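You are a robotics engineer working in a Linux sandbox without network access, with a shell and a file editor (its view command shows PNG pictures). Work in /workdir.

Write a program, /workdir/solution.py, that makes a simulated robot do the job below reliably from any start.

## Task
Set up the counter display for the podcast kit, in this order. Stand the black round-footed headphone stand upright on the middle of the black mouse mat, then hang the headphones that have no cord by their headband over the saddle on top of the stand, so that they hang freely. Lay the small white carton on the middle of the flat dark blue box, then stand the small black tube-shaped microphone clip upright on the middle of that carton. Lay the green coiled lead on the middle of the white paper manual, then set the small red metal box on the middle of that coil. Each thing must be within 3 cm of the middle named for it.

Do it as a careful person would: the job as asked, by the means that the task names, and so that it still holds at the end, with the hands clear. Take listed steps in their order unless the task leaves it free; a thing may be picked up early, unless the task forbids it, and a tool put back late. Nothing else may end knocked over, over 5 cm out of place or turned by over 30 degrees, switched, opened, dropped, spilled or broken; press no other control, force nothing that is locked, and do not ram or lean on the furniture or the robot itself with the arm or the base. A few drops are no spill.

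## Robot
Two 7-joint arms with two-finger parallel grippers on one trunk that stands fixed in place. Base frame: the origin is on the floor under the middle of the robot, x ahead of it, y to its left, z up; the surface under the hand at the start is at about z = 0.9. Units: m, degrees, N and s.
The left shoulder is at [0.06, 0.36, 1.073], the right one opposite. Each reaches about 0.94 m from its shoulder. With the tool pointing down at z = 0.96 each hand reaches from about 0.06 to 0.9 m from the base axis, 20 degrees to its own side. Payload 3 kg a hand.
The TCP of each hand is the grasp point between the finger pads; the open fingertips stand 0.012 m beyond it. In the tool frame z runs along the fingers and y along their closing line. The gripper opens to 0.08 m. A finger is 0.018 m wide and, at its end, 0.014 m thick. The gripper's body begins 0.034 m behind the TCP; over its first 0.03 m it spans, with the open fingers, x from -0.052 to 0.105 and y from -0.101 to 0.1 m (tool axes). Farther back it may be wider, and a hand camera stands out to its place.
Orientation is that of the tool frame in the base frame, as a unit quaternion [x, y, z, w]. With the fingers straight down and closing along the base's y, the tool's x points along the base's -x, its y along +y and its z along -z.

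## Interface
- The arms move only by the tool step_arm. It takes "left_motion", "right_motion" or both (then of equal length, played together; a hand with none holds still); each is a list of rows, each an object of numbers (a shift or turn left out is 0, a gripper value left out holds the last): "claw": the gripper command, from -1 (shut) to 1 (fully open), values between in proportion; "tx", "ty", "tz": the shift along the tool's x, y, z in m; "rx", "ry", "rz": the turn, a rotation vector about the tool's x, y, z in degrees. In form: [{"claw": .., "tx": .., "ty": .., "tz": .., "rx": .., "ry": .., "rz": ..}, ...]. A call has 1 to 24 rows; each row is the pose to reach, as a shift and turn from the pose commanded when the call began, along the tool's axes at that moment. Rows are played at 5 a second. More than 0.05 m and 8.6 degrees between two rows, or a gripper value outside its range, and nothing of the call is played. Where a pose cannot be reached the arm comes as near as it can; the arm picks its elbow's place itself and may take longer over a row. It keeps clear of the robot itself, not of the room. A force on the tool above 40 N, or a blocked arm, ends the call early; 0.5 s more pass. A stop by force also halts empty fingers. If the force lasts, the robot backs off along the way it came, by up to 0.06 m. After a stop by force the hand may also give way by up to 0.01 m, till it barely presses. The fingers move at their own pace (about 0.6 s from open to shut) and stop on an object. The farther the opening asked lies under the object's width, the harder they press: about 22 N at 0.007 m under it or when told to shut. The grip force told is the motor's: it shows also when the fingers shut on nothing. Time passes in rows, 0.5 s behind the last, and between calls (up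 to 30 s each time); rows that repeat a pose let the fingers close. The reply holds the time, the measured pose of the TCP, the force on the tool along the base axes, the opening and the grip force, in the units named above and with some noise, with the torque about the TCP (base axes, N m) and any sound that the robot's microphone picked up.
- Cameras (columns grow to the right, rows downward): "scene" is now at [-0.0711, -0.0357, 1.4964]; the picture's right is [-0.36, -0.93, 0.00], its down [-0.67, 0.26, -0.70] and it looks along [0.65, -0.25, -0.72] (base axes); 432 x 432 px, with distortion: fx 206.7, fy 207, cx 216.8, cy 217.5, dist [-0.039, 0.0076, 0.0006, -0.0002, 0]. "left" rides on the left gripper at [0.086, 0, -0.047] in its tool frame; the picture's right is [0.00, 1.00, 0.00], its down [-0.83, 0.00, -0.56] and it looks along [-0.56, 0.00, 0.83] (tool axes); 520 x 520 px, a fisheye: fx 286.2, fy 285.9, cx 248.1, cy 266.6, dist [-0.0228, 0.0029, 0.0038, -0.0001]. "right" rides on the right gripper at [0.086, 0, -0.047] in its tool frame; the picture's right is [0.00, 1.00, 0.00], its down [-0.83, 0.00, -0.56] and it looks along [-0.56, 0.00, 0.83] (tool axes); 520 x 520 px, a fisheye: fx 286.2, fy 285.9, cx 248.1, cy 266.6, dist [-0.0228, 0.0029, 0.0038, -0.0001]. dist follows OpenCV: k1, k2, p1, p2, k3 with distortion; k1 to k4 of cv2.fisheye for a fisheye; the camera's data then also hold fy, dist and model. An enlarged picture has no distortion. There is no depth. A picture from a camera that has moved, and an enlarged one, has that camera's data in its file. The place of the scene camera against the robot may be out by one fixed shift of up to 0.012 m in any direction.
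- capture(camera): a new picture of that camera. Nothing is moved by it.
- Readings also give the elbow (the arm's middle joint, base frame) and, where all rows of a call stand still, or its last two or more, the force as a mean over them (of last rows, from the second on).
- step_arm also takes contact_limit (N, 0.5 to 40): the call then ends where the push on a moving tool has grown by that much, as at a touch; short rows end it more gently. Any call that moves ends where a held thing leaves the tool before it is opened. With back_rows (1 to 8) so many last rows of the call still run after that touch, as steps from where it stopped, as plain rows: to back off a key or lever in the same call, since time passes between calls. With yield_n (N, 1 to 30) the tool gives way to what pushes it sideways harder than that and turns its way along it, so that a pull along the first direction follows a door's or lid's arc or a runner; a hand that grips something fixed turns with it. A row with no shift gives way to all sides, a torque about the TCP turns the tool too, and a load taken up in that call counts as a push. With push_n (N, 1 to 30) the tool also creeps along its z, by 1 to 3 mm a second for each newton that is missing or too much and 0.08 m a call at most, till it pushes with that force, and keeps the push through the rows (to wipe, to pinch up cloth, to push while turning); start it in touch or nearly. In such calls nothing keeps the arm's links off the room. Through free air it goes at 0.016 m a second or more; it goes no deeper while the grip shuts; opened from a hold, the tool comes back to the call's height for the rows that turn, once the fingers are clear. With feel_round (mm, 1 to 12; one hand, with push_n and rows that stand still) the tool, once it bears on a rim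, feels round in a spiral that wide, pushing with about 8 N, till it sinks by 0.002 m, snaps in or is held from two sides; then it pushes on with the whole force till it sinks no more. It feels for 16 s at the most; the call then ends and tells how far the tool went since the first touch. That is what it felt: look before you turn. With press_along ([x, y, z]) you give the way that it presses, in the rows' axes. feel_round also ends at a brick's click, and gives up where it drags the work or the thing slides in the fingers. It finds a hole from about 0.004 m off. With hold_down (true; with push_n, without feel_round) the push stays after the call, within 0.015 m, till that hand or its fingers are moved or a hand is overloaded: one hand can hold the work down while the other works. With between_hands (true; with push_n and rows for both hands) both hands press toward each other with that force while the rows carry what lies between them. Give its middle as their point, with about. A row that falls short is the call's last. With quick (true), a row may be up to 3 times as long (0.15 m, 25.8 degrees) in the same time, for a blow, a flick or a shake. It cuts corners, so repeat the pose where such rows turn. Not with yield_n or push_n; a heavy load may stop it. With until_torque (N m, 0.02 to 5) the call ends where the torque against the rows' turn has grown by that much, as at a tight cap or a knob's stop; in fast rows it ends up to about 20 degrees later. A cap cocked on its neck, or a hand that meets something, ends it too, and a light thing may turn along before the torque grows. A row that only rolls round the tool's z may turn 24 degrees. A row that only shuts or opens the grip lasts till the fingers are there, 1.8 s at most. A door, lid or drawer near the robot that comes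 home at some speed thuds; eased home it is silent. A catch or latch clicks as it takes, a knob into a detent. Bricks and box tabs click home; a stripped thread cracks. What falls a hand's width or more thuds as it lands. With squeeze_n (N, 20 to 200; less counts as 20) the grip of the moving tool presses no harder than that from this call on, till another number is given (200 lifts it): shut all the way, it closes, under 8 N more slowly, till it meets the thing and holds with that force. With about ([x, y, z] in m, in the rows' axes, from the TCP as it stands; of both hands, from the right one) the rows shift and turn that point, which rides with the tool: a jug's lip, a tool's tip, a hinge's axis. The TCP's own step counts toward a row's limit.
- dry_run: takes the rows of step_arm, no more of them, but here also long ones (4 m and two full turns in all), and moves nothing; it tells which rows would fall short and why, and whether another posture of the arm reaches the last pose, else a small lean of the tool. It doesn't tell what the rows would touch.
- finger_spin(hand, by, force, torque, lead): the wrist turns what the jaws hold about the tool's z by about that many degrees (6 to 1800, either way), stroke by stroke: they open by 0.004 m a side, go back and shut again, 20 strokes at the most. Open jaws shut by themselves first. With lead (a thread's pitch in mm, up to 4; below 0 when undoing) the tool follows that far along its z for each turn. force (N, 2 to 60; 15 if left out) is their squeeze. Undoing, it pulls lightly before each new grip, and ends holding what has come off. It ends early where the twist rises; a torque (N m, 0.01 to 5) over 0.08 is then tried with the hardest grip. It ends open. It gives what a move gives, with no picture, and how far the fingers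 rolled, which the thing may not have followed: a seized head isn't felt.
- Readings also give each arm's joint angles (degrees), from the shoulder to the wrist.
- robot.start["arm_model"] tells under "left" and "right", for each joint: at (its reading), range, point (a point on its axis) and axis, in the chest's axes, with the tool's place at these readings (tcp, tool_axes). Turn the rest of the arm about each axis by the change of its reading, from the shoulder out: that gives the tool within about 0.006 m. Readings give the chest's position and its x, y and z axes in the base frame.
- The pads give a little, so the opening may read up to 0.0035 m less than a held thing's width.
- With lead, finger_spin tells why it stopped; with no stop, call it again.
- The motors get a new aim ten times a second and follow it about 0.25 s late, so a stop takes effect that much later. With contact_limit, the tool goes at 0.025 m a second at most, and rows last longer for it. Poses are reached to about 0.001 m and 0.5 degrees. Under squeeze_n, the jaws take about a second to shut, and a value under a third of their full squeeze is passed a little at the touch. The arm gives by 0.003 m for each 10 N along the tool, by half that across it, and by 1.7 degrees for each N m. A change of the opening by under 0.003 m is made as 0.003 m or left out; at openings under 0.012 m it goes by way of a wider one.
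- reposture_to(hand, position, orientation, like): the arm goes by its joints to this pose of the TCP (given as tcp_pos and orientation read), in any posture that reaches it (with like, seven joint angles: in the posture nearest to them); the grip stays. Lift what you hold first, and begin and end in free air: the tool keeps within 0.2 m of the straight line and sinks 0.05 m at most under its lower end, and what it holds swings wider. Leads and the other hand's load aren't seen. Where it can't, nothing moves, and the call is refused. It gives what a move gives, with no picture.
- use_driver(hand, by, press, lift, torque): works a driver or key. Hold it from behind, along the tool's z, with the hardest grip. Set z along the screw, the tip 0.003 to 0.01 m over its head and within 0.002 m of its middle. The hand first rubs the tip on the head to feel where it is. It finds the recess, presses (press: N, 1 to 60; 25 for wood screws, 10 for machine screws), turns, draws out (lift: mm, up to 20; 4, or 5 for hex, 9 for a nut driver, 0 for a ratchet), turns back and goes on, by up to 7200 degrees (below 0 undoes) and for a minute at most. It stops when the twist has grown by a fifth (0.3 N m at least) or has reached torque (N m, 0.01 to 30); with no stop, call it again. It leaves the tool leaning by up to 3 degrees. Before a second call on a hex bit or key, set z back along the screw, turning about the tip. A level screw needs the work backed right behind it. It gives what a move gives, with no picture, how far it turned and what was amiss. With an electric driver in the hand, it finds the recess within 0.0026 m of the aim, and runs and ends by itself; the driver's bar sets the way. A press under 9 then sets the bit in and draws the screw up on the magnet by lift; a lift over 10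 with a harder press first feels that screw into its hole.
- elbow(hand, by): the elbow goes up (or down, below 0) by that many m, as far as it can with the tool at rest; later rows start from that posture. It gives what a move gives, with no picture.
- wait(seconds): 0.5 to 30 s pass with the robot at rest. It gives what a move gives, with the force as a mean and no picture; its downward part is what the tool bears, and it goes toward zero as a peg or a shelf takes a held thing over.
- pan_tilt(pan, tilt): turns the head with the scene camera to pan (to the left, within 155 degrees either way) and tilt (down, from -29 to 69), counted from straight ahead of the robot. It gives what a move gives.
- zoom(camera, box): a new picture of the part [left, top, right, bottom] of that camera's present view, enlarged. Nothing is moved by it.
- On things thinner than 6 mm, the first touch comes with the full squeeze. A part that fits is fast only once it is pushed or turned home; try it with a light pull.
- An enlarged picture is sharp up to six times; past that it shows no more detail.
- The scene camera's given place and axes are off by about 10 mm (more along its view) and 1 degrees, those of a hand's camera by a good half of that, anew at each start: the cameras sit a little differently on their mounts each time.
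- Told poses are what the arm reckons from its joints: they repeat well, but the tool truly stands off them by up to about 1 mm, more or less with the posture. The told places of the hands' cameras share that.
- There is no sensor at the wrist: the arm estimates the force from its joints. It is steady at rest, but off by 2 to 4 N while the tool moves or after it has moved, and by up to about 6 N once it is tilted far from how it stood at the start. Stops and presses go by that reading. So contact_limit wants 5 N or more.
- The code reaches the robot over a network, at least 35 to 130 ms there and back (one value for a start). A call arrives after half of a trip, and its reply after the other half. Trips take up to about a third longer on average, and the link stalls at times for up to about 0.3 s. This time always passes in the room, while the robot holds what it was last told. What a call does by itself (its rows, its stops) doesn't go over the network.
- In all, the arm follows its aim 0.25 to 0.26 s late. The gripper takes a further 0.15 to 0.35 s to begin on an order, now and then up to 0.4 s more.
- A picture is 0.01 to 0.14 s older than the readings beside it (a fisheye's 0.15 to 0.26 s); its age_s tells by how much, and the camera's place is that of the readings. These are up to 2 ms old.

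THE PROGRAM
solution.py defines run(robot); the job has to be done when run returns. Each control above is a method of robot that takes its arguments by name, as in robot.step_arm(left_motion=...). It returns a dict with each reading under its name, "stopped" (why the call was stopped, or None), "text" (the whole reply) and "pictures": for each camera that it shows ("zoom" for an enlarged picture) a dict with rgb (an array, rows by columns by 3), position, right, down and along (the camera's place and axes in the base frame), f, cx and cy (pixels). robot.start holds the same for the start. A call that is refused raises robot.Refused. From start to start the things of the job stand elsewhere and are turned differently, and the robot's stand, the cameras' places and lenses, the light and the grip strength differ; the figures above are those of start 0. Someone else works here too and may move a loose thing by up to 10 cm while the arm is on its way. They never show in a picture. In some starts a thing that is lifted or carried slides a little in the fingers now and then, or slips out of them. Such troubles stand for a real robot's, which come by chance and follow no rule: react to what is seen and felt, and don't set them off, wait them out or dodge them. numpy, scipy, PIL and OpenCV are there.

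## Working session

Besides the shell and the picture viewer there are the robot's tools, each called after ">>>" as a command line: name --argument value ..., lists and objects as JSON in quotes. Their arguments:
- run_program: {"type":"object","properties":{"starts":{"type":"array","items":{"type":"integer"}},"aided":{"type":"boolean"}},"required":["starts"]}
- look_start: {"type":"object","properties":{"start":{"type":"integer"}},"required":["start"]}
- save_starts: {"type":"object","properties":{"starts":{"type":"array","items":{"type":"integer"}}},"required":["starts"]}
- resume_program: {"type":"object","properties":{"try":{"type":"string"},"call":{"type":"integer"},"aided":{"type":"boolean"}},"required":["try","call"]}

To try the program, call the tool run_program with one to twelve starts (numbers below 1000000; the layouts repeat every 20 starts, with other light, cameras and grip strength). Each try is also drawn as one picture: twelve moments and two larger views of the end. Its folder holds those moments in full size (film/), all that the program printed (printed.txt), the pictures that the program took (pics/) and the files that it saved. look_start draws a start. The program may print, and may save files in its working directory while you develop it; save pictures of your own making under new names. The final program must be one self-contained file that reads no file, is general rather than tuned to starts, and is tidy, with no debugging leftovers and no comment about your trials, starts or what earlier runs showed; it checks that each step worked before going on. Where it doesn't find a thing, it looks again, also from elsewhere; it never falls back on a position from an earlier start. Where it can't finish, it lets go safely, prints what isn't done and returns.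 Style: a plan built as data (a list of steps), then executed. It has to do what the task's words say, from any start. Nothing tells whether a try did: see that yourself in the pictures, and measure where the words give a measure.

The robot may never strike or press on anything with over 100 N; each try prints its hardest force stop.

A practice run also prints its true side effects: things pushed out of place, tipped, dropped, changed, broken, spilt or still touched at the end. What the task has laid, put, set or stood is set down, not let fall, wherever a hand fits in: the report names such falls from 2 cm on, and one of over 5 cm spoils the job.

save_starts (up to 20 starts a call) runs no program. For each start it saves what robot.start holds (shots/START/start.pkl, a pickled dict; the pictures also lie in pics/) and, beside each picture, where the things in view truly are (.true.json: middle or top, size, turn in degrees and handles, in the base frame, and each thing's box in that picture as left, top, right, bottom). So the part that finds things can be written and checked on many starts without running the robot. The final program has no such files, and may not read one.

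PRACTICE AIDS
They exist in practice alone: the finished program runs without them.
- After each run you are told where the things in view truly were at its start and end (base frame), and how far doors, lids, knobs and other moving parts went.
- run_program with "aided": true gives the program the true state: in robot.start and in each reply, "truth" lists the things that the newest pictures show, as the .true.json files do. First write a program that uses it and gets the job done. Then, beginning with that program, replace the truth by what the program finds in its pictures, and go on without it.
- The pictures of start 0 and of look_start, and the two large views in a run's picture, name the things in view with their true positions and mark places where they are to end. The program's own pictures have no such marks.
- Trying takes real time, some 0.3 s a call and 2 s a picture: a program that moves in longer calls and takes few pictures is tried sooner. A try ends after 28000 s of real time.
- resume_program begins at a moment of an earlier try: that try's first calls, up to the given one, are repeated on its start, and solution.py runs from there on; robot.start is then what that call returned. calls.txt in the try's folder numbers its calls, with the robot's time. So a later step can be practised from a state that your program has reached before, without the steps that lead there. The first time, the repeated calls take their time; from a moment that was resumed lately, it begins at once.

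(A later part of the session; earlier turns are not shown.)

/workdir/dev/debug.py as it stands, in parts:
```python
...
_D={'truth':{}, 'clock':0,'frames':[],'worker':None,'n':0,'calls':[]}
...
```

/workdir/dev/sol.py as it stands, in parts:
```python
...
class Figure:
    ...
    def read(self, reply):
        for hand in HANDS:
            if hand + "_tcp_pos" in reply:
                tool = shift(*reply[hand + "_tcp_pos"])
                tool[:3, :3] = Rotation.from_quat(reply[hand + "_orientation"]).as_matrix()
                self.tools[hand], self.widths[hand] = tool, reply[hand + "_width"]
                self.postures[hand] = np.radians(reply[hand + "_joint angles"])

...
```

```bash
cd /workdir/dev; cat parts/p7_worker.py parts/p8_plan.py; cat debug.py mk.py; ls
```

```text
# ------------------------------------------------------------------------------------------------
# Doing the work
# ------------------------------------------------------------------------------------------------

TRIES = 8  # transfers begun for one step, at the most
CENTRED = 0.016  # how far from its place a thing is left
OVERSHOOT = 0.012  # how far below its expected place a thing is lowered in search of a touch


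class Worker:
    """Carries out steps, and checks each of them."""

    def __init__(self, robot):
        self.body = Body(robot)
        self.figure, self.eyes = self.body.figure, Eyes(self.body)
        self.world = self.planner = None
        self.in_hand = {}

    def survey(self):
        """Finds the counter and the things, from where the hands start and from further places."""
        eyes = self.eyes
        views = [eyes.view_of(self.body.robot.start["pictures"][camera], camera) for camera in eyes.mounts]
        jaws = eyes.jaws_in(views)

        def add_view(hand):
            views.extend(eyes.look(hand))
            jaws.extend(eyes.jaws_in(views[-1:]))

        self.body.follow("right", LOOKOUTS["right"][:1])
        add_view("right")
        eyes.find_counter(views, jaws)
        self.world, self.planner = eyes.world, Planner(eyes.world, self.figure)
        self.park("right")
        add_view("right")
        self.go("left", self.planner.posture_at("left", LOOKOUTS["left"]))
        add_view("left")
        self.park("left")
        add_view("left")
        views.extend(eyes.look("scene"))
        eyes.find_all(views, jaws)

    def go(self, hand, posture):
        """Takes the empty arm to a posture."""
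        way = None if posture is None else self.planner.transit(hand, posture)
        if way is None:
            raise Trouble(f"the {hand} arm has no clear way")
        for stop in way:
            self.body.reposture(hand, stop)

    def park(self, hand):
        if np.abs(self.figure.postures[hand] - self.planner.parks[hand]).max() > np.radians(10):
            self.go(hand, self.planner.parks[hand])

    def find(self, thing):
        """Looks for a lost thing with all cameras, then from further places; tells whether it is found."""
        if not thing.lost:
            return True
        for hand in HANDS:
            self.park(hand)
        views = self.eyes.look(*self.eyes.mounts)
        for hand, lookout in [(None, None)] + self.lookouts_for(thing):
            if hand:
                with contextlib.suppress(Trouble):
                    self.park(OTHER[hand])
                    self.go(hand, self.planner.posture_at(hand, lookout))
                    views += self.eyes.look(hand)
            for reach in (0.25, 2):
                sighting = self.eyes.seek(thing, views, reach)
                if sighting.quality > (LIKELY if hand else SURE):
                    self.eyes.accept(thing, sighting)
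                    return True
        print(f"the {thing.name} is not to be seen")
        return False

    def lookouts_for(self, thing):
        """Hands, each with poses from which to look: at the thing's last place, then over the counter."""
        places = [(self.world.front + 0.33, y) for y in (-0.65, -0.3, 0.1)]
        if thing.pose is not None:
            places.insert(0, thing.middle()[:2])
        return [("left" if y > -0.1 else "right",
                 [shift(x, y, 1.28) @ turn("z", yaw) @ shift(-0.14) @ POINTING_DOWN for yaw in (0, -40, 40)])
                for x, y in places]

    def offset(self, step):
        """How far the step's thing is from its place; infinite if it does not rest on its base."""
        thing, base = self.world.things[step.thing], self.world.things[step.base]
        if thing.lost or base.lost or thing.held_by:
            return np.inf
        place = inverse(base.pose) @ thing.pose
        rests = tilt(place) < 12 and abs(place[2, 3] - step.height) < 0.01 and tilt(base.pose) < 12
        return length(place[:2, 3]) if rests else np.inf

    def perform(self, steps):
        """Does the first of these steps, with an eye to the others; tells whether it is done."""
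        step = steps[0]
        thing, base = self.world.things[step.thing], self.world.things[step.base]
        for _ in range(TRIES):
            try:
                if not (self.find(thing) and self.find(base)) or self.offset(step) < CENTRED:
                    break
                self.transfer(*self.choose(steps))
            except Trouble as trouble:
                print(f"{step.words}: {trouble}")
                self.let_go()
        return self.offset(step) < CENTRED

    def choose(self, steps):
        """The next thing to move, its base (None for the counter) and the transfer."""
        step, later = steps[0], [step for step in steps[1:] if not any(
            self.world.things[name].lost for name in (step.thing, step.base))]
        thing, base = self.world.things[step.thing], self.world.things[step.base]
        early = self.planner.early_move([step] + later)
        if early:
            return early[0], None, early[1]
        goals = self.planner.goals(step, later)
        direct = self.planner.transfer(thing, base, goals)
        cost = direct.cost - goals[0].cost if direct else np.inf
        staged = self.planner.staging(step) if cost > EASY else None
        if staged and staged.cost + 1 < cost:
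            return thing, None, staged
        if direct is None:
            raise Trouble(f"there is no way to move the {thing.name}")
        return thing, base, direct

    def transfer(self, thing, base, transfer):
        hand = transfer.hold.hand
        on_base = transfer.goal.pose if base is None else inverse(base.pose) @ transfer.goal.pose
        entry = transfer.goal.entry if base is None else transfer.goal.entry @ base.pose[:3, :3]

        def goal():
            if base is None:
                return transfer.goal
            return Goal(base.pose @ on_base, base.pose[:3, :3] @ entry)

        self.approach(thing, base, transfer.hold)
        self.take(thing, transfer.hold)
        self.deliver(thing, base, transfer.hold.grip, goal)
        self.release(thing, transfer.hold.grip.opening, goal().pose)
        views = self.eyes.look(hand)
        if not self.eyes.follow(thing, views, closely=True):
            thing.lost = True
        if base:
            self.eyes.follow(base, views, closely=True)
        self.eyes.follow_others(views, thing, base)

    def aim(self, thing, hold, views):
        """The tool's pose at the grip, by a close look at the thing."""
        if not self.eyes.follow(thing, views, closely=True):
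            thing.lost = True
            raise Trouble(f"the {thing.name} is not where it was")
        tool = min((thing.pose @ turn("z", spin) @ hold.grip.tool
                    for spin in range(0, 360, thing.kind.symmetry)), key=lambda tool: gap(tool, hold.tool)[1])
        distance, angle = gap(tool, hold.tool)
        if distance > 0.015 or angle > 12:
            raise Trouble(f"the {thing.name} has moved")
        return tool

    def approach(self, thing, base, hold):
        """Brings the open hand round the thing, correcting its aim by each look on the way."""
        hand, arm = hold.hand, self.figure.arms[hold.hand]
        self.park(OTHER[hand])
        posture = hold.posture
        for tool in way_to(hold.tool)[1:]:
            posture = arm.toward(posture, tool, 4)
        self.go(hand, posture)
        views = self.eyes.look(hand)
        self.eyes.follow_others(views, thing)
        tool = self.aim(thing, hold, views)
        self.body.follow(hand, [backed(tool, HOVER)], hold.grip.opening)
        try:
            tool = self.aim(thing, hold, self.eyes.look(hand))
            self.body.follow(hand, [backed(tool, HOVER - 0.012)])
            if self.body.feel(hand, tool, 0.005) and gap(self.figure.tools[hand], tool)[0] > 0.004:
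                raise Trouble(f"the fingers met something on their way to the {thing.name}")
            distance, angle = gap(self.aim(thing, hold, self.eyes.look(hand)), self.figure.tools[hand])
            if distance > 0.008 or angle > 10:
                raise Trouble(f"the {thing.name} is not between the fingers")
        except Trouble:
            self.body.follow(hand, way_to(tool)[1:])
            raise

    def take(self, thing, hold):
        hand = hold.hand
        self.body.set_jaws(hand, 0)
        tool = self.figure.tools[hand]
        if abs(self.figure.widths[hand] - hold.grip.width) > 0.006:
            self.body.set_jaws(hand, hold.grip.opening)
            self.body.follow(hand, way_to(tool)[1:])
            raise Trouble(f"the fingers did not close on the {thing.name} as they should")
        nominal = min((inverse(hold.grip.tool) @ turn("z", spin) for spin in range(0, 360, thing.kind.symmetry)),
                      key=lambda in_hand: gap(tool @ in_hand, thing.pose)[1])
        slid = (inverse(tool) @ thing.pose - nominal)[:3, 3] * [1, 0, 1]
        thing.held_by, thing.pose = hand, tool @ moved(nominal, slid)

    def carry(self, thing, route, step=0.03):
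        """Moves the held thing along a route of the tool, and checks that it is still held."""
        hand = thing.held_by
        in_hand, width = inverse(self.figure.tools[hand]) @ thing.pose, self.figure.widths[hand]
        try:
            self.body.follow(hand, route, step=step)
        except Trouble:
            self.body.call("wait", seconds=1)
            raise
        finally:
            self.felt(thing, in_hand, width)

    def felt(self, thing, in_hand, width):
        """Has the held thing go with the hand, unless the fingers have closed on nothing."""
        hand = thing.held_by
        thing.pose = self.figure.tools[hand] @ in_hand
        if self.figure.widths[hand] < 0.3 * width:
            thing.held_by, thing.lost = None, True
            self.body.follow(hand, [raised(self.figure.tools[hand], ABOVE)], FULL_OPENING)
            raise Trouble(f"the {thing.name} has slipped out of the fingers")

    def watch(self, thing, base):
        """Looks whether the held thing has slid, and whether its base is still in its place."""
        views = self.eyes.look(thing.held_by)
        self.eyes.follow_held(thing, views)
        if base and not self.eyes.follow(base, views, closely=True):
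            base.lost = False
            views += self.eyes.look("scene", OTHER[thing.held_by])
            self.eyes.follow(base, views)
            if base.lost:
                raise Trouble(f"the {base.name} is not where it was")

    def tool_for(self, thing, pose):
        """The tool's pose that brings the held thing to this pose."""
        return pose @ inverse(thing.pose) @ self.figure.tools[thing.held_by]

    def deliver(self, thing, base, grip, goal):
        """Carries the held thing to its goal and lowers it until it rests there."""
        hand = thing.held_by
        for _ in range(4):
            hold = Hold(hand, grip, self.figure.tools[hand], self.figure.postures[hand])
            aimed = goal()
            route, _ = self.planner.route(thing, hold, aimed, 20)
            if route is None:
                raise Trouble(f"there is no clear way for the {thing.name}")
            self.carry(thing, route)
            self.watch(thing, base)
            if aimed.entry.any() and gap(goal().pose, aimed.pose)[0] < 0.015:
                over = self.tool_for(thing, raised(goal().pose, CLEAR))
                self.carry(thing, [moved(over, goal().entry), over], step=0.015)
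                self.watch(thing, base)
            if gap(goal().pose, aimed.pose)[0] < 0.015:
                self.carry(thing, [self.tool_for(thing, raised(goal().pose, CLEAR - 0.008))])
                if self.lower(thing, goal().pose):
                    return
        raise Trouble(f"the {thing.name} does not come to rest on its place")

    def lower(self, thing, pose):
        """Lowers the held thing until it touches; tells whether that was at the height of the pose."""
        hand = thing.held_by
        in_hand, width = inverse(self.figure.tools[hand]) @ thing.pose, self.figure.widths[hand]
        end = self.tool_for(thing, raised(pose, -OVERSHOOT))
        touched = self.body.feel(hand, end, 0.002)
        self.felt(thing, in_hand, width)
        return touched and thing.pose[2, 3] < pose[2, 3] + 0.011

    def release(self, thing, opening, seat):
        """Opens the hand and draws it away from the thing."""
        hand = thing.held_by
        self.body.set_jaws(hand, opening)
        thing.held_by, thing.seat = None, seat
        thing.pose = thing.seated()
        self.body.follow(hand, way_to(self.figure.tools[hand])[1:], step=0.03)

    def let_go(self):
        """Sets down whatever is held, straight below the hand."""
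        for thing in self.world.others(None):
            if thing.held_by:
                hand = thing.held_by
                self.body.feel(hand, raised(self.figure.tools[hand], COUNTER_TOP - 0.01 - thing.pose[2, 3]), 0.004)
                self.release(thing, min(self.figure.widths[hand] + 0.02, FULL_OPENING), thing.pose)
                thing.lost = True
# ------------------------------------------------------------------------------------------------
# The job
# ------------------------------------------------------------------------------------------------

PLAN = [
    Step("stand the headphone stand on the mouse mat", "stand", "mat", height=0.003),
    Step("hang the headphones over the stand's saddle", "headphones", "stand", height=0.022,
         turns=(0, 180), entry=(0, -0.075, 0)),
    Step("lay the carton on the blue box", "carton", "blue box", height=0.05, crosswise=0.6),
    Step("stand the microphone clip on the carton", "clip", "carton", height=0.06),
    Step("lay the coiled lead on the manual", "coil", "manual", height=0.008),
    Step("set the red box on the coil", "red box", "coil", height=0.028, turns=(25, 155, 205, 335)),
]


def run(robot):
    worker = Worker(robot)
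    worker.survey()
    for i in range(len(PLAN)):
        if not worker.perform(PLAN[i:]):
            break
    for hand in HANDS:
        worker.park(hand)
    for step in PLAN:
        print("done:" if worker.offset(step) < CENTRED else "NOT DONE:", step.words)


# ---------------- development logging ----------------
import pickle, time
_NAMES={'blue box':'adapter box','red box':'direct box','coil':'coiled lead','manual':'manual','carton':'microphone carton','headphones':'spare headphones','mat':'mouse mat','stand':'headphone stand','clip':'microphone clip'}
_D={'truth':{}, 'clock':0,'frames':[],'worker':None,'n':0,'calls':[]}
def _log(*a): print('[%5.1f #%d]'%(_D['clock'],_D['n']),*a,flush=True)
def _err(t,pose=None):
    pose=t.pose if pose is None else pose
    e=_D['truth'].get(_NAMES.get(t.name))
    if pose is None: return 'none'
    s='at %s y%d t%d'%(np.round(t.kind.middle(pose),3),heading(pose),tilt(pose))
    if e is None: return s
    d=(t.kind.middle(pose)-np.array(e['centre']))*1000
    a=(heading(pose)-e['yaw']+t.kind.symmetry/2)%t.kind.symmetry-t.kind.symmetry/2
    return s+' ERR %d %d %d a%d (tilt %s)'%(*np.round(d),round(a),e.get('tilt'))
def _wrap(cls,name,after=None,before=None):
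    f=getattr(cls,name)
    def g(self,*a,**k):
        t=time.process_time(); b=before(self,*a,**k) if before else None
        r=f(self,*a,**k)
        if after: after(self,r,b,time.process_time()-t,*a,**k)
        return r
    setattr(cls,name,g)
def _state():
    w=_D['worker']; F=w.figure; W=w.eyes.world
    return dict(tools=dict(F.tools),postures=dict(F.postures),widths=dict(F.widths),mounts={k:v.copy() for k,v in w.eyes.mounts.items()},
        corner=(W.front,W.right) if W else None,things={n:(t.pose,t.seat,t.held_by,t.lost) for n,t in W.things.items()} if W else {},truth=dict(_D['truth']),clock=_D['clock'],n=_D['n'])
def _call(self,r,b,dt,control,**k):
    _D['clock']=r.get('clock',_D['clock']); _D['n']+=1
    if control=='capture':
        if 'truth' in r: _D['truth']={t['name']:t for t in r['truth']}
        c=k['camera']; _D['frames'].append(dict(_state(),camera=c,picture=r['pictures'][c])); _log('capture',c,'frame',len(_D['frames'])-1)
        return
    h=k.get('hand') or ('left' if 'left_motion' in k else 'right')
    _D['calls'].append((control,k,{a:v for a,v in r.items() if a not in('pictures','truth')}))
    ex=''
    if control=='reposture_to': ex=' dq %.0f'%np.abs(np.array(k['like'])-r[h+'_joint angles']).max()
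    if control=='step_arm': ex=' rows %d%s'%(len(k[h+'_motion']),' guard' if 'contact_limit' in k else '')
    snd=[l for l in r['text'].split('\n') if 'sound' in l.lower() or 'thud' in l.lower()]
    _log(control,h[0]+ex,np.round(r[h+'_tcp_pos'],3),'w',r[h+'_width'],'g',r[h+'_grip_force'],'F',r[h+'_ft_force'],r['stopped'] or '',*snd)
_wrap(Body,'call',_call)
def _follow(self,r,b,dt,t,views,closely=False):
    ch=b is not t.pose
    if closely or ch or t.lost:
        q=self.vision.quality(t,t.pose,views,0.004)
        _log('  follow',t.name,'close' if closely else 'far',r,'LOST' if t.lost else '','q %.2f n %d'%q,'moved %.0f mm %.0f'%(gap(b,t.pose)[0]*1000,gap(b,t.pose)[1]),_err(t),'%.1fs'%dt)
_wrap(Eyes,'follow',_follow,lambda self,t,*a,**k:t.pose)
_wrap(Eyes,'follow_held',lambda self,r,b,dt,t,views:_log('  held',t.name,'q %.2f n %d'%self.vision.quality(t,t.pose,views),'moved %.0f mm %.0f'%(gap(b,t.pose)[0]*1000,gap(b,t.pose)[1]),_err(t)),lambda self,t,*a,**k:t.pose)
_wrap(Eyes,'seek',lambda self,r,b,dt,t,views,reach:_log('  seek',t.name,reach,'q %.2f n %d'%(r.quality,r.tested),_err(t,r.pose) if r.pose is not None else '','%.1fs'%dt))
def _all(self,r,b,dt,views,jaws):
    _log('corner',self.world.front,self.world.right,'%.1fs'%dt,{k:np.r_[v[:3]*1000,np.degrees(v[3:])].round(1).tolist() for k,v in self.mounts.items()})
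    for t in self.world.things.values(): _log('  ',t.name,'LOST' if t.lost else 'q %.2f n %d '%self.vision.quality(t,t.pose,views)+_err(t))
_wrap(Eyes,'find_all',_all)
_wrap(Worker,'choose',lambda self,r,b,dt,steps:_log('CHOOSE',r[0].name,'->',r[1].name if r[1] else 'counter',r[2].hold.hand,'cost %.1f/%.1f lean %d h %d'%(r[2].hold.cost,r[2].cost,180-tilt(r[2].hold.tool),100*(r[2].route[0][2,3]-r[2].hold.tool[2,3])+.5),'%.1fs'%dt))
_wrap(Worker,'perform',lambda self,r,b,dt,steps:(_log('PERFORMED',steps[0].thing,r,'%.4f'%self.offset(steps[0])),_dump()))
_wrap(Worker,'survey',before=lambda self:_D.update(worker=self))
_wrap(Worker,'lower',lambda self,r,b,dt,t,pose,*a:_log('  lowered',r,'dz %.1f'%((t.pose[2,3]-pose[2,3])*1000)))
def _dump():
    pickle.dump(dict(frames=_D['frames'],calls=_D['calls'],start=_D['start']),open('rec.pkl','wb'))
_run=run
def run(robot):
    _D['start']=dict(robot.start)
    if 'truth' in robot.start: _D['truth']={t['name']:t for t in robot.start['truth']}
    try: _run(robot)
    finally: _dump()
_perform=Worker.perform
Worker.perform=lambda self,steps:(_perform(self,steps),True)[1]
_DROP={}
_carry=Worker.carry
def _carry2(self,thing,route,**k):
    if thing.name in _DROP and len(route)>2:
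        share=_DROP.pop(thing.name); hand=thing.held_by
        ih,w=inverse(self.figure.tools[hand])@thing.pose,self.figure.widths[hand]
        tools=sampled(route); n=int(share*len(tools))
        self.body.follow(hand,[route[0]]+([tools[n]] if n else []))
        _log('PRACTICE DROP',thing.name)
        self.body.set_jaws(hand,min(w+0.02,0.08)); self.body.follow(hand,[raised(self.figure.tools[hand],0.02)]); self.body.set_jaws(hand,0)
        self.felt(thing,ih,w)
    return _carry(self,thing,route,**k)
Worker.carry=_carry2
_RESUME=None; _ONLY=None
_run2=run
class _Proxy:
    def __init__(s,r,start): s._r=r; s.start=start
    def __getattr__(s,n): return getattr(s._r,n)
def run(robot):
    if _RESUME:
        R=pickle.load(open('/workdir/runs/%s/rec.pkl'%_RESUME[0],'rb')); f=R['frames'][_RESUME[1]]
        robot=_Proxy(robot,{**R['start'],**robot.start})
        def survey(w):
            _D['worker']=w; w.figure.read(w.body.call('wait',seconds=0.5))
            for c,m in f['mounts'].items(): w.eyes.mounts[c][:]=m
            w.world=w.eyes.world=World(*f['corner']); w.eyes.vision=Vision(w.world); w.planner=Planner(w.world,w.figure)
            for n,(p,s,h,l) in f['things'].items():
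                t=w.world.things[n]; t.pose,t.seat,t.held_by,t.lost=p,s,h,l
        Worker.survey=survey
    if _ONLY:
        p=Worker.perform; Worker.perform=lambda self,steps: p(self,steps) if steps[0].thing in _ONLY else True
    _run2(robot)
import sys,build
s=build.source()
if 'final' not in sys.argv:
    s+=open('/workdir/dev/debug.py').read()
    for a in sys.argv[1:]: s+=a+'\n'
compile(s,'solution.py','exec'); open('/workdir/solution.py','w').write(s); print(len(s.split('\n')),'lines')
build.py
col.py
common.py
debug.py
draw.py
e1.py
e2.py
e3.py
e4.py
e5.py
ed.py
explib.py
geo.py
kin.py
last_full.py
mk.py
montage.py
mounts12.pkl
parts
replay.py
shape0.py
sol.py
t_arm.py
t_bias.py
t_close.py
t_edge.py
t_fall.py
t_find.py
t_pad.py
t_plan.py
t_shape.py
```

View /workdir/runs/009_start9/film.png

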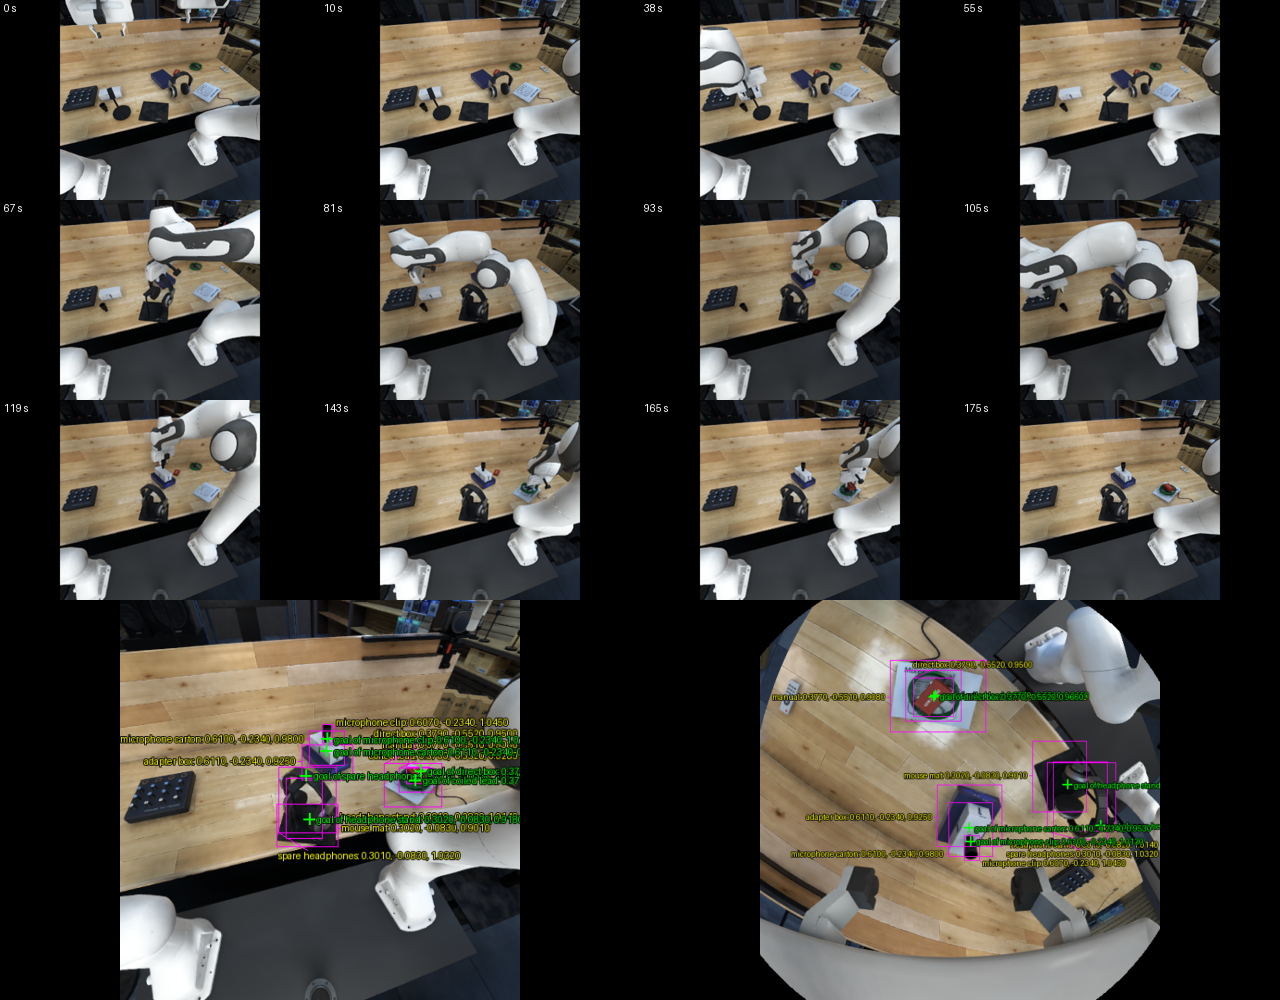

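```bash
cd /workdir/dev; cat t_plan.py draw.py replay.py common.py build.py ed.py; ls ../runs
```

```text
from common import *
S=build.module('p8')
from sol import *
CORNER={0:(.272,-1.072),1:(.272,-.972),2:(.222,-1.022),3:(.322,-.972),4:(.172,-.972),5:(.222,-1.022),6:(.272,-.972),7:(.222,-1.022),8:(.322,-.972),9:(.222,-1.022),10:(.322,-1.072),11:(.272,-.972),12:(.272,-.972),13:(.222,-.972),14:(.272,-1.072),15:(.272,-.972),16:(.272,-.972),17:(.322,-1.022),18:(.272,-.972),19:(.272,-1.172)}
MIX=[1.37,1.56,1.42,1.48,1.49,1.35,1.39,1.35,1.36,1.47,1.57,1.42,1.47,1.53,1.55,1.53,1.37,1.56,1.4,1.4]
def world_of(i):
    W=World(*CORNER[i%20]); t=truth(i)
    for n in NAMES: W.things[n].pose=true_pose(S,t,n)
    for th in W.things.values(): th.lost=False
    W.things['mixer'].pose=shift(W.front+.355,W.right+MIX[i%20],.9)
    return W

def desc(T): return '%s %.1f/%.1f l%d h%d'%(T.hold.hand[0],T.hold.cost,T.cost,180-tilt(T.hold.tool),100*(T.route[0][2,3]-T.hold.tool[2,3])+.5)
def simulate(W,F):
    P=Planner(W,F); line=''; ok=True
    for k,st in enumerate(PLAN):
        th,ba=W.things[st.thing],W.things[st.base]; t0=time.time(); line+=' | '+st.thing[:4]
        for _ in range(2):
            e=P.early_move(PLAN[k:]) if k<3 else None
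            if not e: break
            line+=' EARLY %s %s'%(e[0].name,desc(e[1])); e[0].pose=e[1].goal.pose
        t1=time.time()
        goals=P.goals(st,PLAN[k+1:]); T=P.transfer(th,ba,goals); c=T.cost-goals[0].cost if T else np.inf
        if c>EASY:
            R=P.staging(st)
            if R and R.cost+1<c:
                line+=' RELAY(%.1f) %s'%(c,desc(R)); th.pose=R.goal.pose
                goals=P.goals(st,PLAN[k+1:]); T=P.transfer(th,ba,goals)
        if T is None: line+=' NONE!!'; th.pose=goals[0].pose; ok=False
        else: line+=' '+desc(T); th.pose=T.goal.pose
        line+=' %.0f+%.0fs'%(t1-t0,time.time()-t1)
    return ok,line
if __name__=='__main__':
  for i in [int(a) for a in sys.argv[1:]] or range(20):
    print(i,simulate(world_of(i),Figure(load(i)))[1],flush=True)
from common import *
def top(S,W,extra=(),balls=(),k=420,label=''):
    im=np.full((int(1.0*k),int(1.75*k),3),255,np.uint8)
    px=lambda P: np.int32(np.c_[(0.75-P[:,1])*k,(1.0-P[:,0])*k])
    def solid(s,T,c):
        for p in s.parts:
            P=S.carry(T@p.frame,np.array([e[i] for e in p.edges for i in (0,1)]))
            cv2.polylines(im,[cv2.convexHull(px(P))],True,c,1)
    for s,_ in S.ROOM: solid(s,W.corner,(150,150,150))
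    col={'blue':(0,0,255),'red':(255,0,0),'green':(0,160,0),'white':(200,160,0),'dark':(0,0,0),'slate':(90,90,130)}
    for t in W.others(None): solid(t.kind.solid,t.pose,col[t.kind.colour])
    for s,T in extra: solid(s,T,(255,0,255))
    for B in balls:
        for c,r in zip(px(B),S.ALL_RADII): cv2.circle(im,tuple(c),int(r*k),(0,200,200),1)
    for y in (.36,-.36): cv2.circle(im,tuple(px(np.array([[.06,y,0]]))[0]),5,(0,0,0),-1)
    cv2.putText(im,label,(5,20),0,0.6,(0,0,0),1)
    return im
if __name__=='__main__':
    from t_plan import *
    save(grid([top(S,world_of(i),label=str(i)) for i in map(int,sys.argv[1:])],2),'a')
from common import *
S=build.module('p8')
from sol import *
class FakeRobot:
    class Refused(Exception): pass
    def __init__(s,start): s.start=start
def rec(run): return pickle.load(open('/workdir/runs/%s/rec.pkl'%run,'rb'))
def restore(R,i,w=None):
    f=R['frames'][i]
    w=w or Worker(FakeRobot(R['start'])); F=w.figure
    F.tools.update(f['tools']); F.postures.update(f['postures']); F.widths.update(f['widths'])
    for c,m in f['mounts'].items(): w.eyes.mounts[c][:]=m
    if f['corner']:
        if w.world is None:
            w.world=w.eyes.world=World(*f['corner']); w.eyes.vision=Vision(w.world); w.planner=Planner(w.world,F)
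        for n,(p,s,h,l) in f['things'].items():
            t=w.world.things[n]; t.pose,t.seat,t.held_by,t.lost=p,s,h,l
    return w,w.eyes.view_of(f['picture'],f['camera'])
def views_of(R,ids):
    w=None; vs=[]
    for i in ids: w,v=restore(R,i,w); vs.append(v)
    return w,vs
def terr(R,i,t,pose):
    e=R['frames'][i]['truth'].get(NAMES.get(t.name))
    s='%s y%d t%d'%(np.round(t.kind.middle(pose),3),heading(pose),tilt(pose))
    return s+(' ERR %s yaw %s tilt %s'%(np.round((t.kind.middle(pose)-e['centre'])*1000),e['yaw'],e['tilt']) if e else '')
import sys; sys.path.insert(0,'/workdir/dev')
from geo import *
import build,time
np.set_printoptions(precision=4,suppress=True,linewidth=200)
NAMES={'blue box':'adapter box','red box':'direct box','coil':'coiled lead','manual':'manual','carton':'microphone carton','headphones':'spare headphones','mat':'mouse mat','stand':'headphone stand','clip':'microphone clip'}
def true_pose(S,t,name):
    e=t[NAMES[name]]; return S.shift(e['centre'][0],e['centre'][1],e['centre'][2]-e['size'][2]/2)@S.turn('z',e['yaw'])
def err(S,name,pose,tp):
    k=S.KINDS[name]; d=(pose[:3,3]-tp[:3,3])*1000; a=(S.heading(pose)-S.heading(tp)+k.symmetry/2)%k.symmetry-k.symmetry/2
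    return d,a
def overlay(S,V,view,scale=2,box=None):
    im=gam(view.picture['rgb']).copy()
    m=cv2.resize(view.clear,im.shape[1::-1],interpolation=cv2.INTER_NEAREST)<0.5
    im[m]=im[m]//2+np.uint8([60,0,60])
    im=cv2.resize(im,None,fx=scale,fy=scale,interpolation=cv2.INTER_CUBIC)
    for t in V.world.others(None):
        for o in V.outlines(t,t.pose,[view]):
            st=V.match(o,0.002*t.kind.roughness)[1]
            for uv,c,g in zip(view.project(o.points),o.contrasted,st>0.25):
                cv2.circle(im,tuple(np.int32((uv+.5)*scale)),1,((0,255,0) if g else (255,0,0)) if c else (0,255,255),-1)
    return im
import glob,sys
def source(upto='p9'):
    return '\n\n'.join(open(f).read().rstrip('\n')+'\n' for f in sorted(glob.glob('/workdir/dev/parts/p*.py')) if f.split('/')[-1][:2]<=upto)
def module(upto='p9'):
    open('/workdir/dev/sol.py','w').write(source(upto))
    import importlib; sys.path.insert(0,'/workdir/dev'); importlib.invalidate_caches()
    return importlib.import_module('sol')
def sub(f,a,b,n=1):
    f='/workdir/dev/parts/'+f; s=open(f).read(); assert s.count(a)>=1,(f,a); assert n!=1 or s.count(a)==1,('multi',f,a); open(f,'w').write(s.replace(a,b))
002_start0
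003_start0
004_start0
005_start0
005_start13
005_start19
007_start0
008_start0
009_start0
009_start1
009_start4
009_start9
010_start4
011_start4
012_start4
013_start4
```

```bash
cd /workdir/dev; python - <<'E'
s=open('debug.py').read()
s=s.replace("def _log(*a): print('[%5.1f #%d]'%(_D['clock'],_D['n']),*a,flush=True)",
"""_print=print
def _log(*a):
    with open('log.txt','a') as f: _print('[%5.1f #%d]'%(_D['clock'],_D['n']),*a,file=f)
def print(*a):
    _log('PRINT',*a)
    if not str(a[0]).startswith('done'): _print(*a)""")
open('debug.py','w').write(s)
E
python mk.py
```

```text
2004 lines
```

>>> run_program --starts '[2,3,5,6,8,11]' --aided true

```text
start 2: the program ran to its end; ended at 378 s after 212 calls; force stops 1, the hardest at 40 N; side effects: none; picture: runs/014_start2/film.png
truly, at the start (base frame, m): headphone stand middle [0.29, 0.165, 1.011], turned 40.0 degrees; mouse mat middle [0.397, -0.042, 0.901], turned -163.0 degrees; spare headphones middle [0.38, -0.398, 1.004], turned -122.0 degrees; headphone stand saddle top [0.29, 0.165, 1.121], turned 40.0 degrees; microphone carton middle [0.599, 0.101, 0.93], turned 0.0 degrees; adapter box middle [0.641, -0.262, 0.925], turned -128.0 degrees; microphone clip middle [0.435, 0.23, 0.935], turned -74.0 degrees; coiled lead middle [0.68, -0.707, 0.915], turned -137.0 degrees; manual middle [0.361, -0.728, 0.907], turned 159.0 degrees; direct box middle [0.741, -0.428, 0.912], turned -168.0 degrees
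truly, at the end (base frame, m): headphone stand middle [0.398, -0.04, 1.014], turned 17.0 degrees; mouse mat middle [0.397, -0.042, 0.901], turned -163.0 degrees; spare headphones middle [0.397, -0.04, 1.032], turned -164.0 degrees; headphone stand saddle top [0.398, -0.04, 1.124], turned 17.0 degrees; microphone carton middle [0.644, -0.265, 0.98], turned 52.0 degrees; adapter box middle [0.641, -0.262, 0.925], turned -128.0 degrees; microphone clip middle [0.643, -0.265, 1.045], turned -87.0 degrees; coiled lead middle [0.359, -0.739, 0.926], turned -143.0 degrees; manual middle [0.358, -0.735, 0.907], turned 155.0 degrees; direct box middle [0.358, -0.737, 0.953], turned -167.0 degrees
truly, parts that move: rear case latch turns from 0 (shut) to 80 (open) degrees: -0 at the start, -0 to -0 on the way, -0 at the end; channel four level knob turns from 0 (shut) to 270 (open) degrees: 110 at the start, 110 to 110 on the way, 110 at the end; channel three level knob turns from 0 (shut) to 270 (open) degrees: 160 at the start, 160 to 160 on the way, 160 at the end; channel four bass knob turns from 0 (shut) to 270 (open) degrees: 70 at the start, 70 to 70 on the way, 70 at the end; channel two level knob turns from 0 (shut) to 270 (open) degrees: 135 at the start, 135 to 135 on the way, 135 at the end; channel three bass knob turns from 0 (shut) to 270 (open) degrees: 110 at the start, 110 to 110 on the way, 110 at the end; channel four treble knob turns from 0 (shut) to 270 (open) degrees: 135 at the start, 135 to 135 on the way, 135 at the end; case lid turns from 0 (shut) to 88 (open) degrees: 0 at the start, 0 to 0 on the way, 0 at the end
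hang the headphones over the stand's saddle: the headphones has slipped out of the fingers
hang the headphones over the stand's saddle: there is no clear way for the headphones
hang the headphones over the stand's saddle: stopped (right hand): the force on the tool passed its limit at 40 N (the readings are from after the stop); the commanded pose is now the measured one
hang the headphones over the stand's saddle: the headphones has moved
hang the headphones over the stand's saddle: stopped in row 9 (right hand): the held thing left the tool; the commanded pose is now the measured one
lay the coiled lead on the manual: the fingers met something on their way to the coil
lay the coiled lead on the manual: the fingers met something on their way to the coil
lay the coiled lead on the manual: the fingers met something on their way to the coil

start 3: the program ran to its end; ended at 373 s after 195 calls; force stops 0; side effects: none; picture: runs/014_start3/film.png
truly, at the start (base frame, m): headphone stand middle [0.569, 0.198, 1.011], turned -178.0 degrees; mouse mat middle [0.416, 0.004, 0.901], turned 44.0 degrees; spare headphones middle [0.416, -0.251, 1.004], turned 7.0 degrees; headphone stand saddle top [0.569, 0.198, 1.121], turned -178.0 degrees; microphone carton middle [0.817, 0.113, 0.93], turned 0.0 degrees; adapter box middle [0.75, -0.125, 0.925], turned 109.0 degrees; microphone clip middle [0.467, 0.35, 0.935], turned 45.0 degrees; coiled lead middle [0.72, -0.514, 0.915], turned 36.0 degrees; manual middle [0.391, -0.501, 0.907], turned 91.0 degrees; direct box middle [0.664, -0.286, 0.912], turned -18.0 degrees
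truly, at the end (base frame, m): headphone stand middle [0.414, 0.006, 1.014], turned 14.0 degrees; mouse mat middle [0.416, 0.004, 0.901], turned 44.0 degrees; spare headphones middle [0.414, 0.007, 1.032], turned 14.0 degrees; headphone stand saddle top [0.414, 0.006, 1.124], turned 14.0 degrees; microphone carton middle [0.817, 0.113, 0.93], turned 0.0 degrees; adapter box middle [0.75, -0.125, 0.925], turned 109.0 degrees; microphone clip middle [0.816, 0.111, 0.995], turned 61.0 degrees; coiled lead middle [0.391, -0.498, 0.926], turned 1.0 degrees; manual middle [0.391, -0.501, 0.907], turned 91.0 degrees; direct box middle [0.389, -0.496, 0.954], turned -18.0 degrees; rear case latch middle [0.221, -0.726, 1.174], turned to -0.0 degrees (shut 0.0, open 80.0); boom forearm middle [0.199, 0.695, 1.275], turned to -0.0 degrees (shut -40.0, open 60.0)
truly, parts that move: rear case latch turns from 0 (shut) to 80 (open) degrees: -0 at the start, -0 to -0 on the way, -0 at the end; case lid turns from 0 (shut) to 88 (open) degrees: 0 at the start, 0 to 0 on the way, 0 at the end; front case latch turns from 0 (shut) to 80 (open) degrees: -0 at the start, -0 to -0 on the way, -0 at the end; boom forearm turns from -40 (shut) to 60 (open) degrees: -0 at the start, -0 to -0 on the way, -0 at the end; channel four level knob turns from 0 (shut) to 270 (open) degrees: 110 at the start, 110 to 110 on the way, 110 at the end; channel four bass knob turns from 0 (shut) to 270 (open) degrees: 70 at the start, 70 to 70 on the way, 70 at the end; channel four treble knob turns from 0 (shut) to 270 (open) degrees: 135 at the start, 135 to 135 on the way, 135 at the end; channel three level knob turns from 0 (shut) to 270 (open) degrees: 160 at the start, 160 to 160 on the way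, 160 at the end
stand the headphone stand on the mouse mat: the stand has moved
stand the headphone stand on the mouse mat: the stand has moved
lay the carton on the blue box: the carton is not where it was
lay the carton on the blue box: the carton is not where it was
lay the carton on the blue box: the carton is not where it was
lay the carton on the blue box: the carton is not where it was
lay the carton on the blue box: the carton is not where it was
lay the carton on the blue box: the carton is not where it was
lay the carton on the blue box: the carton is not where it was
lay the carton on the blue box: the carton is not where it was
NOT DONE: lay the carton on the blue box

start 5: the program ran to its end; ended at 212 s after 105 calls; force stops 0; side effects: none; picture: runs/014_start5/film.png
truly, at the start (base frame, m): headphone stand middle [0.334, 0.101, 1.011], turned 106.0 degrees; mouse mat middle [0.372, -0.178, 0.901], turned 85.0 degrees; spare headphones middle [0.302, -0.413, 1.004], turned 118.0 degrees; headphone stand saddle top [0.334, 0.101, 1.121], turned 106.0 degrees; microphone carton middle [0.534, -0.133, 0.93], turned 0.0 degrees; adapter box middle [0.662, -0.348, 0.925], turned 10.0 degrees; microphone clip middle [0.36, 0.308, 0.935], turned -167.0 degrees; coiled lead middle [0.687, -0.653, 0.915], turned -81.0 degrees; manual middle [0.392, -0.692, 0.907], turned -69.0 degrees; direct box middle [0.566, -0.603, 0.912], turned -98.0 degrees
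truly, at the end (base frame, m): headphone stand middle [0.373, -0.179, 1.014], turned -35.0 degrees; mouse mat middle [0.372, -0.178, 0.901], turned 85.0 degrees; spare headphones middle [0.373, -0.179, 1.032], turned 143.0 degrees; headphone stand saddle top [0.373, -0.179, 1.124], turned -35.0 degrees; microphone carton middle [0.66, -0.349, 0.98], turned 9.0 degrees; adapter box middle [0.662, -0.348, 0.925], turned 10.0 degrees; microphone clip middle [0.658, -0.352, 1.045], turned -159.0 degrees; coiled lead middle [0.393, -0.695, 0.927], turned -63.0 degrees; manual middle [0.392, -0.693, 0.907], turned -69.0 degrees; direct box middle [0.394, -0.695, 0.954], turned -85.0 degrees
truly, parts that move: rear case latch turns from 0 (shut) to 80 (open) degrees: -0 at the start, -0 to -0 on the way, -0 at the end; channel four level knob turns from 0 (shut) to 270 (open) degrees: 110 at the start, 110 to 110 on the way, 110 at the end; channel four bass knob turns from 0 (shut) to 270 (open) degrees: 70 at the start, 70 to 70 on the way, 70 at the end; channel three level knob turns from 0 (shut) to 270 (open) degrees: 160 at the start, 160 to 160 on the way, 160 at the end; channel three bass knob turns from 0 (shut) to 270 (open) degrees: 110 at the start, 110 to 110 on the way, 110 at the end; channel four treble knob turns from 0 (shut) to 270 (open) degrees: 135 at the start, 135 to 135 on the way, 135 at the end; channel two level knob turns from 0 (shut) to 270 (open) degrees: 135 at the start, 135 to 135 on the way, 135 at the end; case lid turns from 0 (shut) to 88 (open) degrees: 0 at the start, 0 to 0 on the way, 0 at the end

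start 6: the program ran to its end; ended at 230 s after 131 calls; force stops 0; side effects: none; picture: runs/014_start6/film.png
truly, at the start (base frame, m): headphone stand middle [0.446, 0.141, 1.011], turned -52.0 degrees; mouse mat middle [0.375, -0.178, 0.901], turned 93.0 degrees; spare headphones middle [0.459, -0.417, 1.004], turned -159.0 degrees; headphone stand saddle top [0.446, 0.141, 1.121], turned -52.0 degrees; microphone carton middle [0.633, 0.077, 0.93], turned 0.0 degrees; adapter box middle [0.742, -0.157, 0.925], turned 175.0 degrees; microphone clip middle [0.339, 0.298, 0.935], turned 28.0 degrees; coiled lead middle [0.644, -0.51, 0.915], turned -3.0 degrees; manual middle [0.441, -0.661, 0.907], turned -157.0 degrees; direct box middle [0.695, -0.365, 0.912], turned 15.0 degrees
truly, at the end (base frame, m): headphone stand middle [0.375, -0.177, 1.014], turned 3.0 degrees; mouse mat middle [0.375, -0.178, 0.901], turned 93.0 degrees; spare headphones middle [0.375, -0.177, 1.032], turned -177.0 degrees; headphone stand saddle top [0.375, -0.177, 1.124], turned 3.0 degrees; microphone carton middle [0.742, -0.157, 0.98], turned -6.0 degrees; adapter box middle [0.742, -0.157, 0.925], turned 175.0 degrees; microphone clip middle [0.741, -0.158, 1.045], turned 29.0 degrees; coiled lead middle [0.44, -0.661, 0.926], turned -7.0 degrees; manual middle [0.441, -0.661, 0.907], turned -157.0 degrees; direct box middle [0.44, -0.666, 0.953], turned 17.0 degrees; rear case latch middle [0.171, -0.726, 1.174], turned to -0.0 degrees (shut 0.0, open 80.0)
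truly, parts that move: rear case latch turns from 0 (shut) to 80 (open) degrees: -0 at the start, -0 to -0 on the way, -0 at the end; channel four level knob turns from 0 (shut) to 270 (open) degrees: 110 at the start, 110 to 110 on the way, 110 at the end; channel four bass knob turns from 0 (shut) to 270 (open) degrees: 70 at the start, 70 to 70 on the way, 70 at the end; channel three level knob turns from 0 (shut) to 270 (open) degrees: 160 at the start, 160 to 160 on the way, 160 at the end; channel four treble knob turns from 0 (shut) to 270 (open) degrees: 135 at the start, 135 to 135 on the way, 135 at the end; channel three bass knob turns from 0 (shut) to 270 (open) degrees: 110 at the start, 110 to 110 on the way, 110 at the end; channel two level knob turns from 0 (shut) to 270 (open) degrees: 135 at the start, 135 to 135 on the way, 135 at the end; channel three treble knob turns from 0 (shut) to 270 (open) degrees: 70 at the start, 70 to 70 on the way, 70 at the end
stand the headphone stand on the mouse mat: the stand has slipped out of the fingers
lay the carton on the blue box: the carton is not where it was

start 8: the program ran to its end; ended at 211 s after 113 calls; force stops 0; side effects: none; picture: runs/014_start8/film.png
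truly, at the start (base frame, m): headphone stand middle [0.435, 0.053, 1.011], turned 19.0 degrees; mouse mat middle [0.5, -0.132, 0.901], turned -90.0 degrees; spare headphones middle [0.422, -0.314, 1.004], turned -1.0 degrees; headphone stand saddle top [0.435, 0.053, 1.121], turned 19.0 degrees; microphone carton middle [0.685, 0.005, 0.93], turned 0.0 degrees; adapter box middle [0.779, -0.226, 0.925], turned -176.0 degrees; microphone clip middle [0.394, 0.478, 0.935], turned -20.0 degrees; coiled lead middle [0.67, -0.594, 0.915], turned -11.0 degrees; manual middle [0.435, -0.667, 0.907], turned -133.0 degrees; direct box middle [0.621, -0.37, 0.912], turned 89.0 degrees
truly, at the end (base frame, m): headphone stand middle [0.502, -0.132, 1.014], turned 0.0 degrees; mouse mat middle [0.5, -0.132, 0.901], turned -90.0 degrees; spare headphones middle [0.502, -0.133, 1.032], turned 0.0 degrees; headphone stand saddle top [0.502, -0.133, 1.124], turned 0.0 degrees; microphone carton middle [0.78, -0.226, 0.98], turned 5.0 degrees; adapter box middle [0.779, -0.226, 0.925], turned -176.0 degrees; microphone clip middle [0.78, -0.227, 1.045], turned -14.0 degrees; coiled lead middle [0.431, -0.667, 0.926], turned -13.0 degrees; manual middle [0.435, -0.667, 0.907], turned -133.0 degrees; direct box middle [0.431, -0.668, 0.953], turned 141.0 degrees; rear case latch middle [0.221, -0.726, 1.174], turned to -0.0 degrees (shut 0.0, open 80.0); boom forearm middle [0.199, 0.695, 1.275], turned to -0.0 degrees (shut -40.0, open 60.0)
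truly, parts that move: rear case latch turns from 0 (shut) to 80 (open) degrees: -0 at the start, -0 to -0 on the way, -0 at the end; case lid turns from 0 (shut) to 88 (open) degrees: 0 at the start, 0 to 0 on the way, 0 at the end; front case latch turns from 0 (shut) to 80 (open) degrees: -0 at the start, -0 to -0 on the way, -0 at the end; boom forearm turns from -40 (shut) to 60 (open) degrees: -0 at the start, -0 to -0 on the way, -0 at the end; channel four level knob turns from 0 (shut) to 270 (open) degrees: 110 at the start, 110 to 110 on the way, 110 at the end; channel four bass knob turns from 0 (shut) to 270 (open) degrees: 70 at the start, 70 to 70 on the way, 70 at the end; channel three level knob turns from 0 (shut) to 270 (open) degrees: 160 at the start, 160 to 160 on the way, 160 at the end; channel four treble knob turns from 0 (shut) to 270 (open) degrees: 135 at the start, 135 to 135 on the way, 135 at the end
stand the microphone clip on the carton: the clip has moved
stand the microphone clip on the carton: the clip has moved

start 11: the program ran to its end; ended at 252 s after 139 calls; force stops 0; side effects: none; picture: runs/014_start11/film.png
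truly, at the start (base frame, m): headphone stand middle [0.501, 0.269, 1.011], turned 85.0 degrees; mouse mat middle [0.443, 0.021, 0.901], turned -179.0 degrees; spare headphones middle [0.426, -0.184, 1.004], turned -176.0 degrees; headphone stand saddle top [0.501, 0.269, 1.121], turned 85.0 degrees; microphone carton middle [0.71, 0.169, 0.93], turned 0.0 degrees; adapter box middle [0.779, -0.126, 0.925], turned 50.0 degrees; microphone clip middle [0.34, 0.226, 0.935], turned 65.0 degrees; coiled lead middle [0.708, -0.484, 0.915], turned -86.0 degrees; manual middle [0.493, -0.6, 0.907], turned 61.0 degrees; direct box middle [0.781, -0.361, 0.912], turned 154.0 degrees
truly, at the end (base frame, m): headphone stand middle [0.442, 0.022, 1.014], turned 2.0 degrees; mouse mat middle [0.443, 0.021, 0.901], turned -179.0 degrees; spare headphones middle [0.441, 0.021, 1.032], turned -177.0 degrees; headphone stand saddle top [0.442, 0.022, 1.124], turned 2.0 degrees; microphone carton middle [0.782, -0.128, 0.98], turned 50.0 degrees; adapter box middle [0.779, -0.126, 0.925], turned 50.0 degrees; microphone clip middle [0.781, -0.128, 1.045], turned 61.0 degrees; coiled lead middle [0.494, -0.6, 0.926], turned -89.0 degrees; manual middle [0.493, -0.601, 0.907], turned 61.0 degrees; direct box middle [0.493, -0.6, 0.953], turned 115.0 degrees; rear case latch middle [0.171, -0.726, 1.174], turned to -0.0 degrees (shut 0.0, open 80.0)
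truly, parts that move: rear case latch turns from 0 (shut) to 80 (open) degrees: -0 at the start, -0 to -0 on the way, -0 at the end; channel four level knob turns from 0 (shut) to 270 (open) degrees: 110 at the start, 110 to 110 on the way, 110 at the end; channel four bass knob turns from 0 (shut) to 270 (open) degrees: 70 at the start, 70 to 70 on the way, 70 at the end; channel three level knob turns from 0 (shut) to 270 (open) degrees: 160 at the start, 160 to 160 on the way, 160 at the end; channel four treble knob turns from 0 (shut) to 270 (open) degrees: 135 at the start, 135 to 135 on the way, 135 at the end; channel three bass knob turns from 0 (shut) to 270 (open) degrees: 110 at the start, 110 to 110 on the way, 110 at the end; channel three treble knob turns from 0 (shut) to 270 (open) degrees: 70 at the start, 70 to 70 on the way, 70 at the end; channel four input slides from 0 (shut) to 0 (open) mm: -0 at the start, -0 to -0 on the way, -0 at the end
set the red box on the coil: the red box has slipped out of the fingers
```

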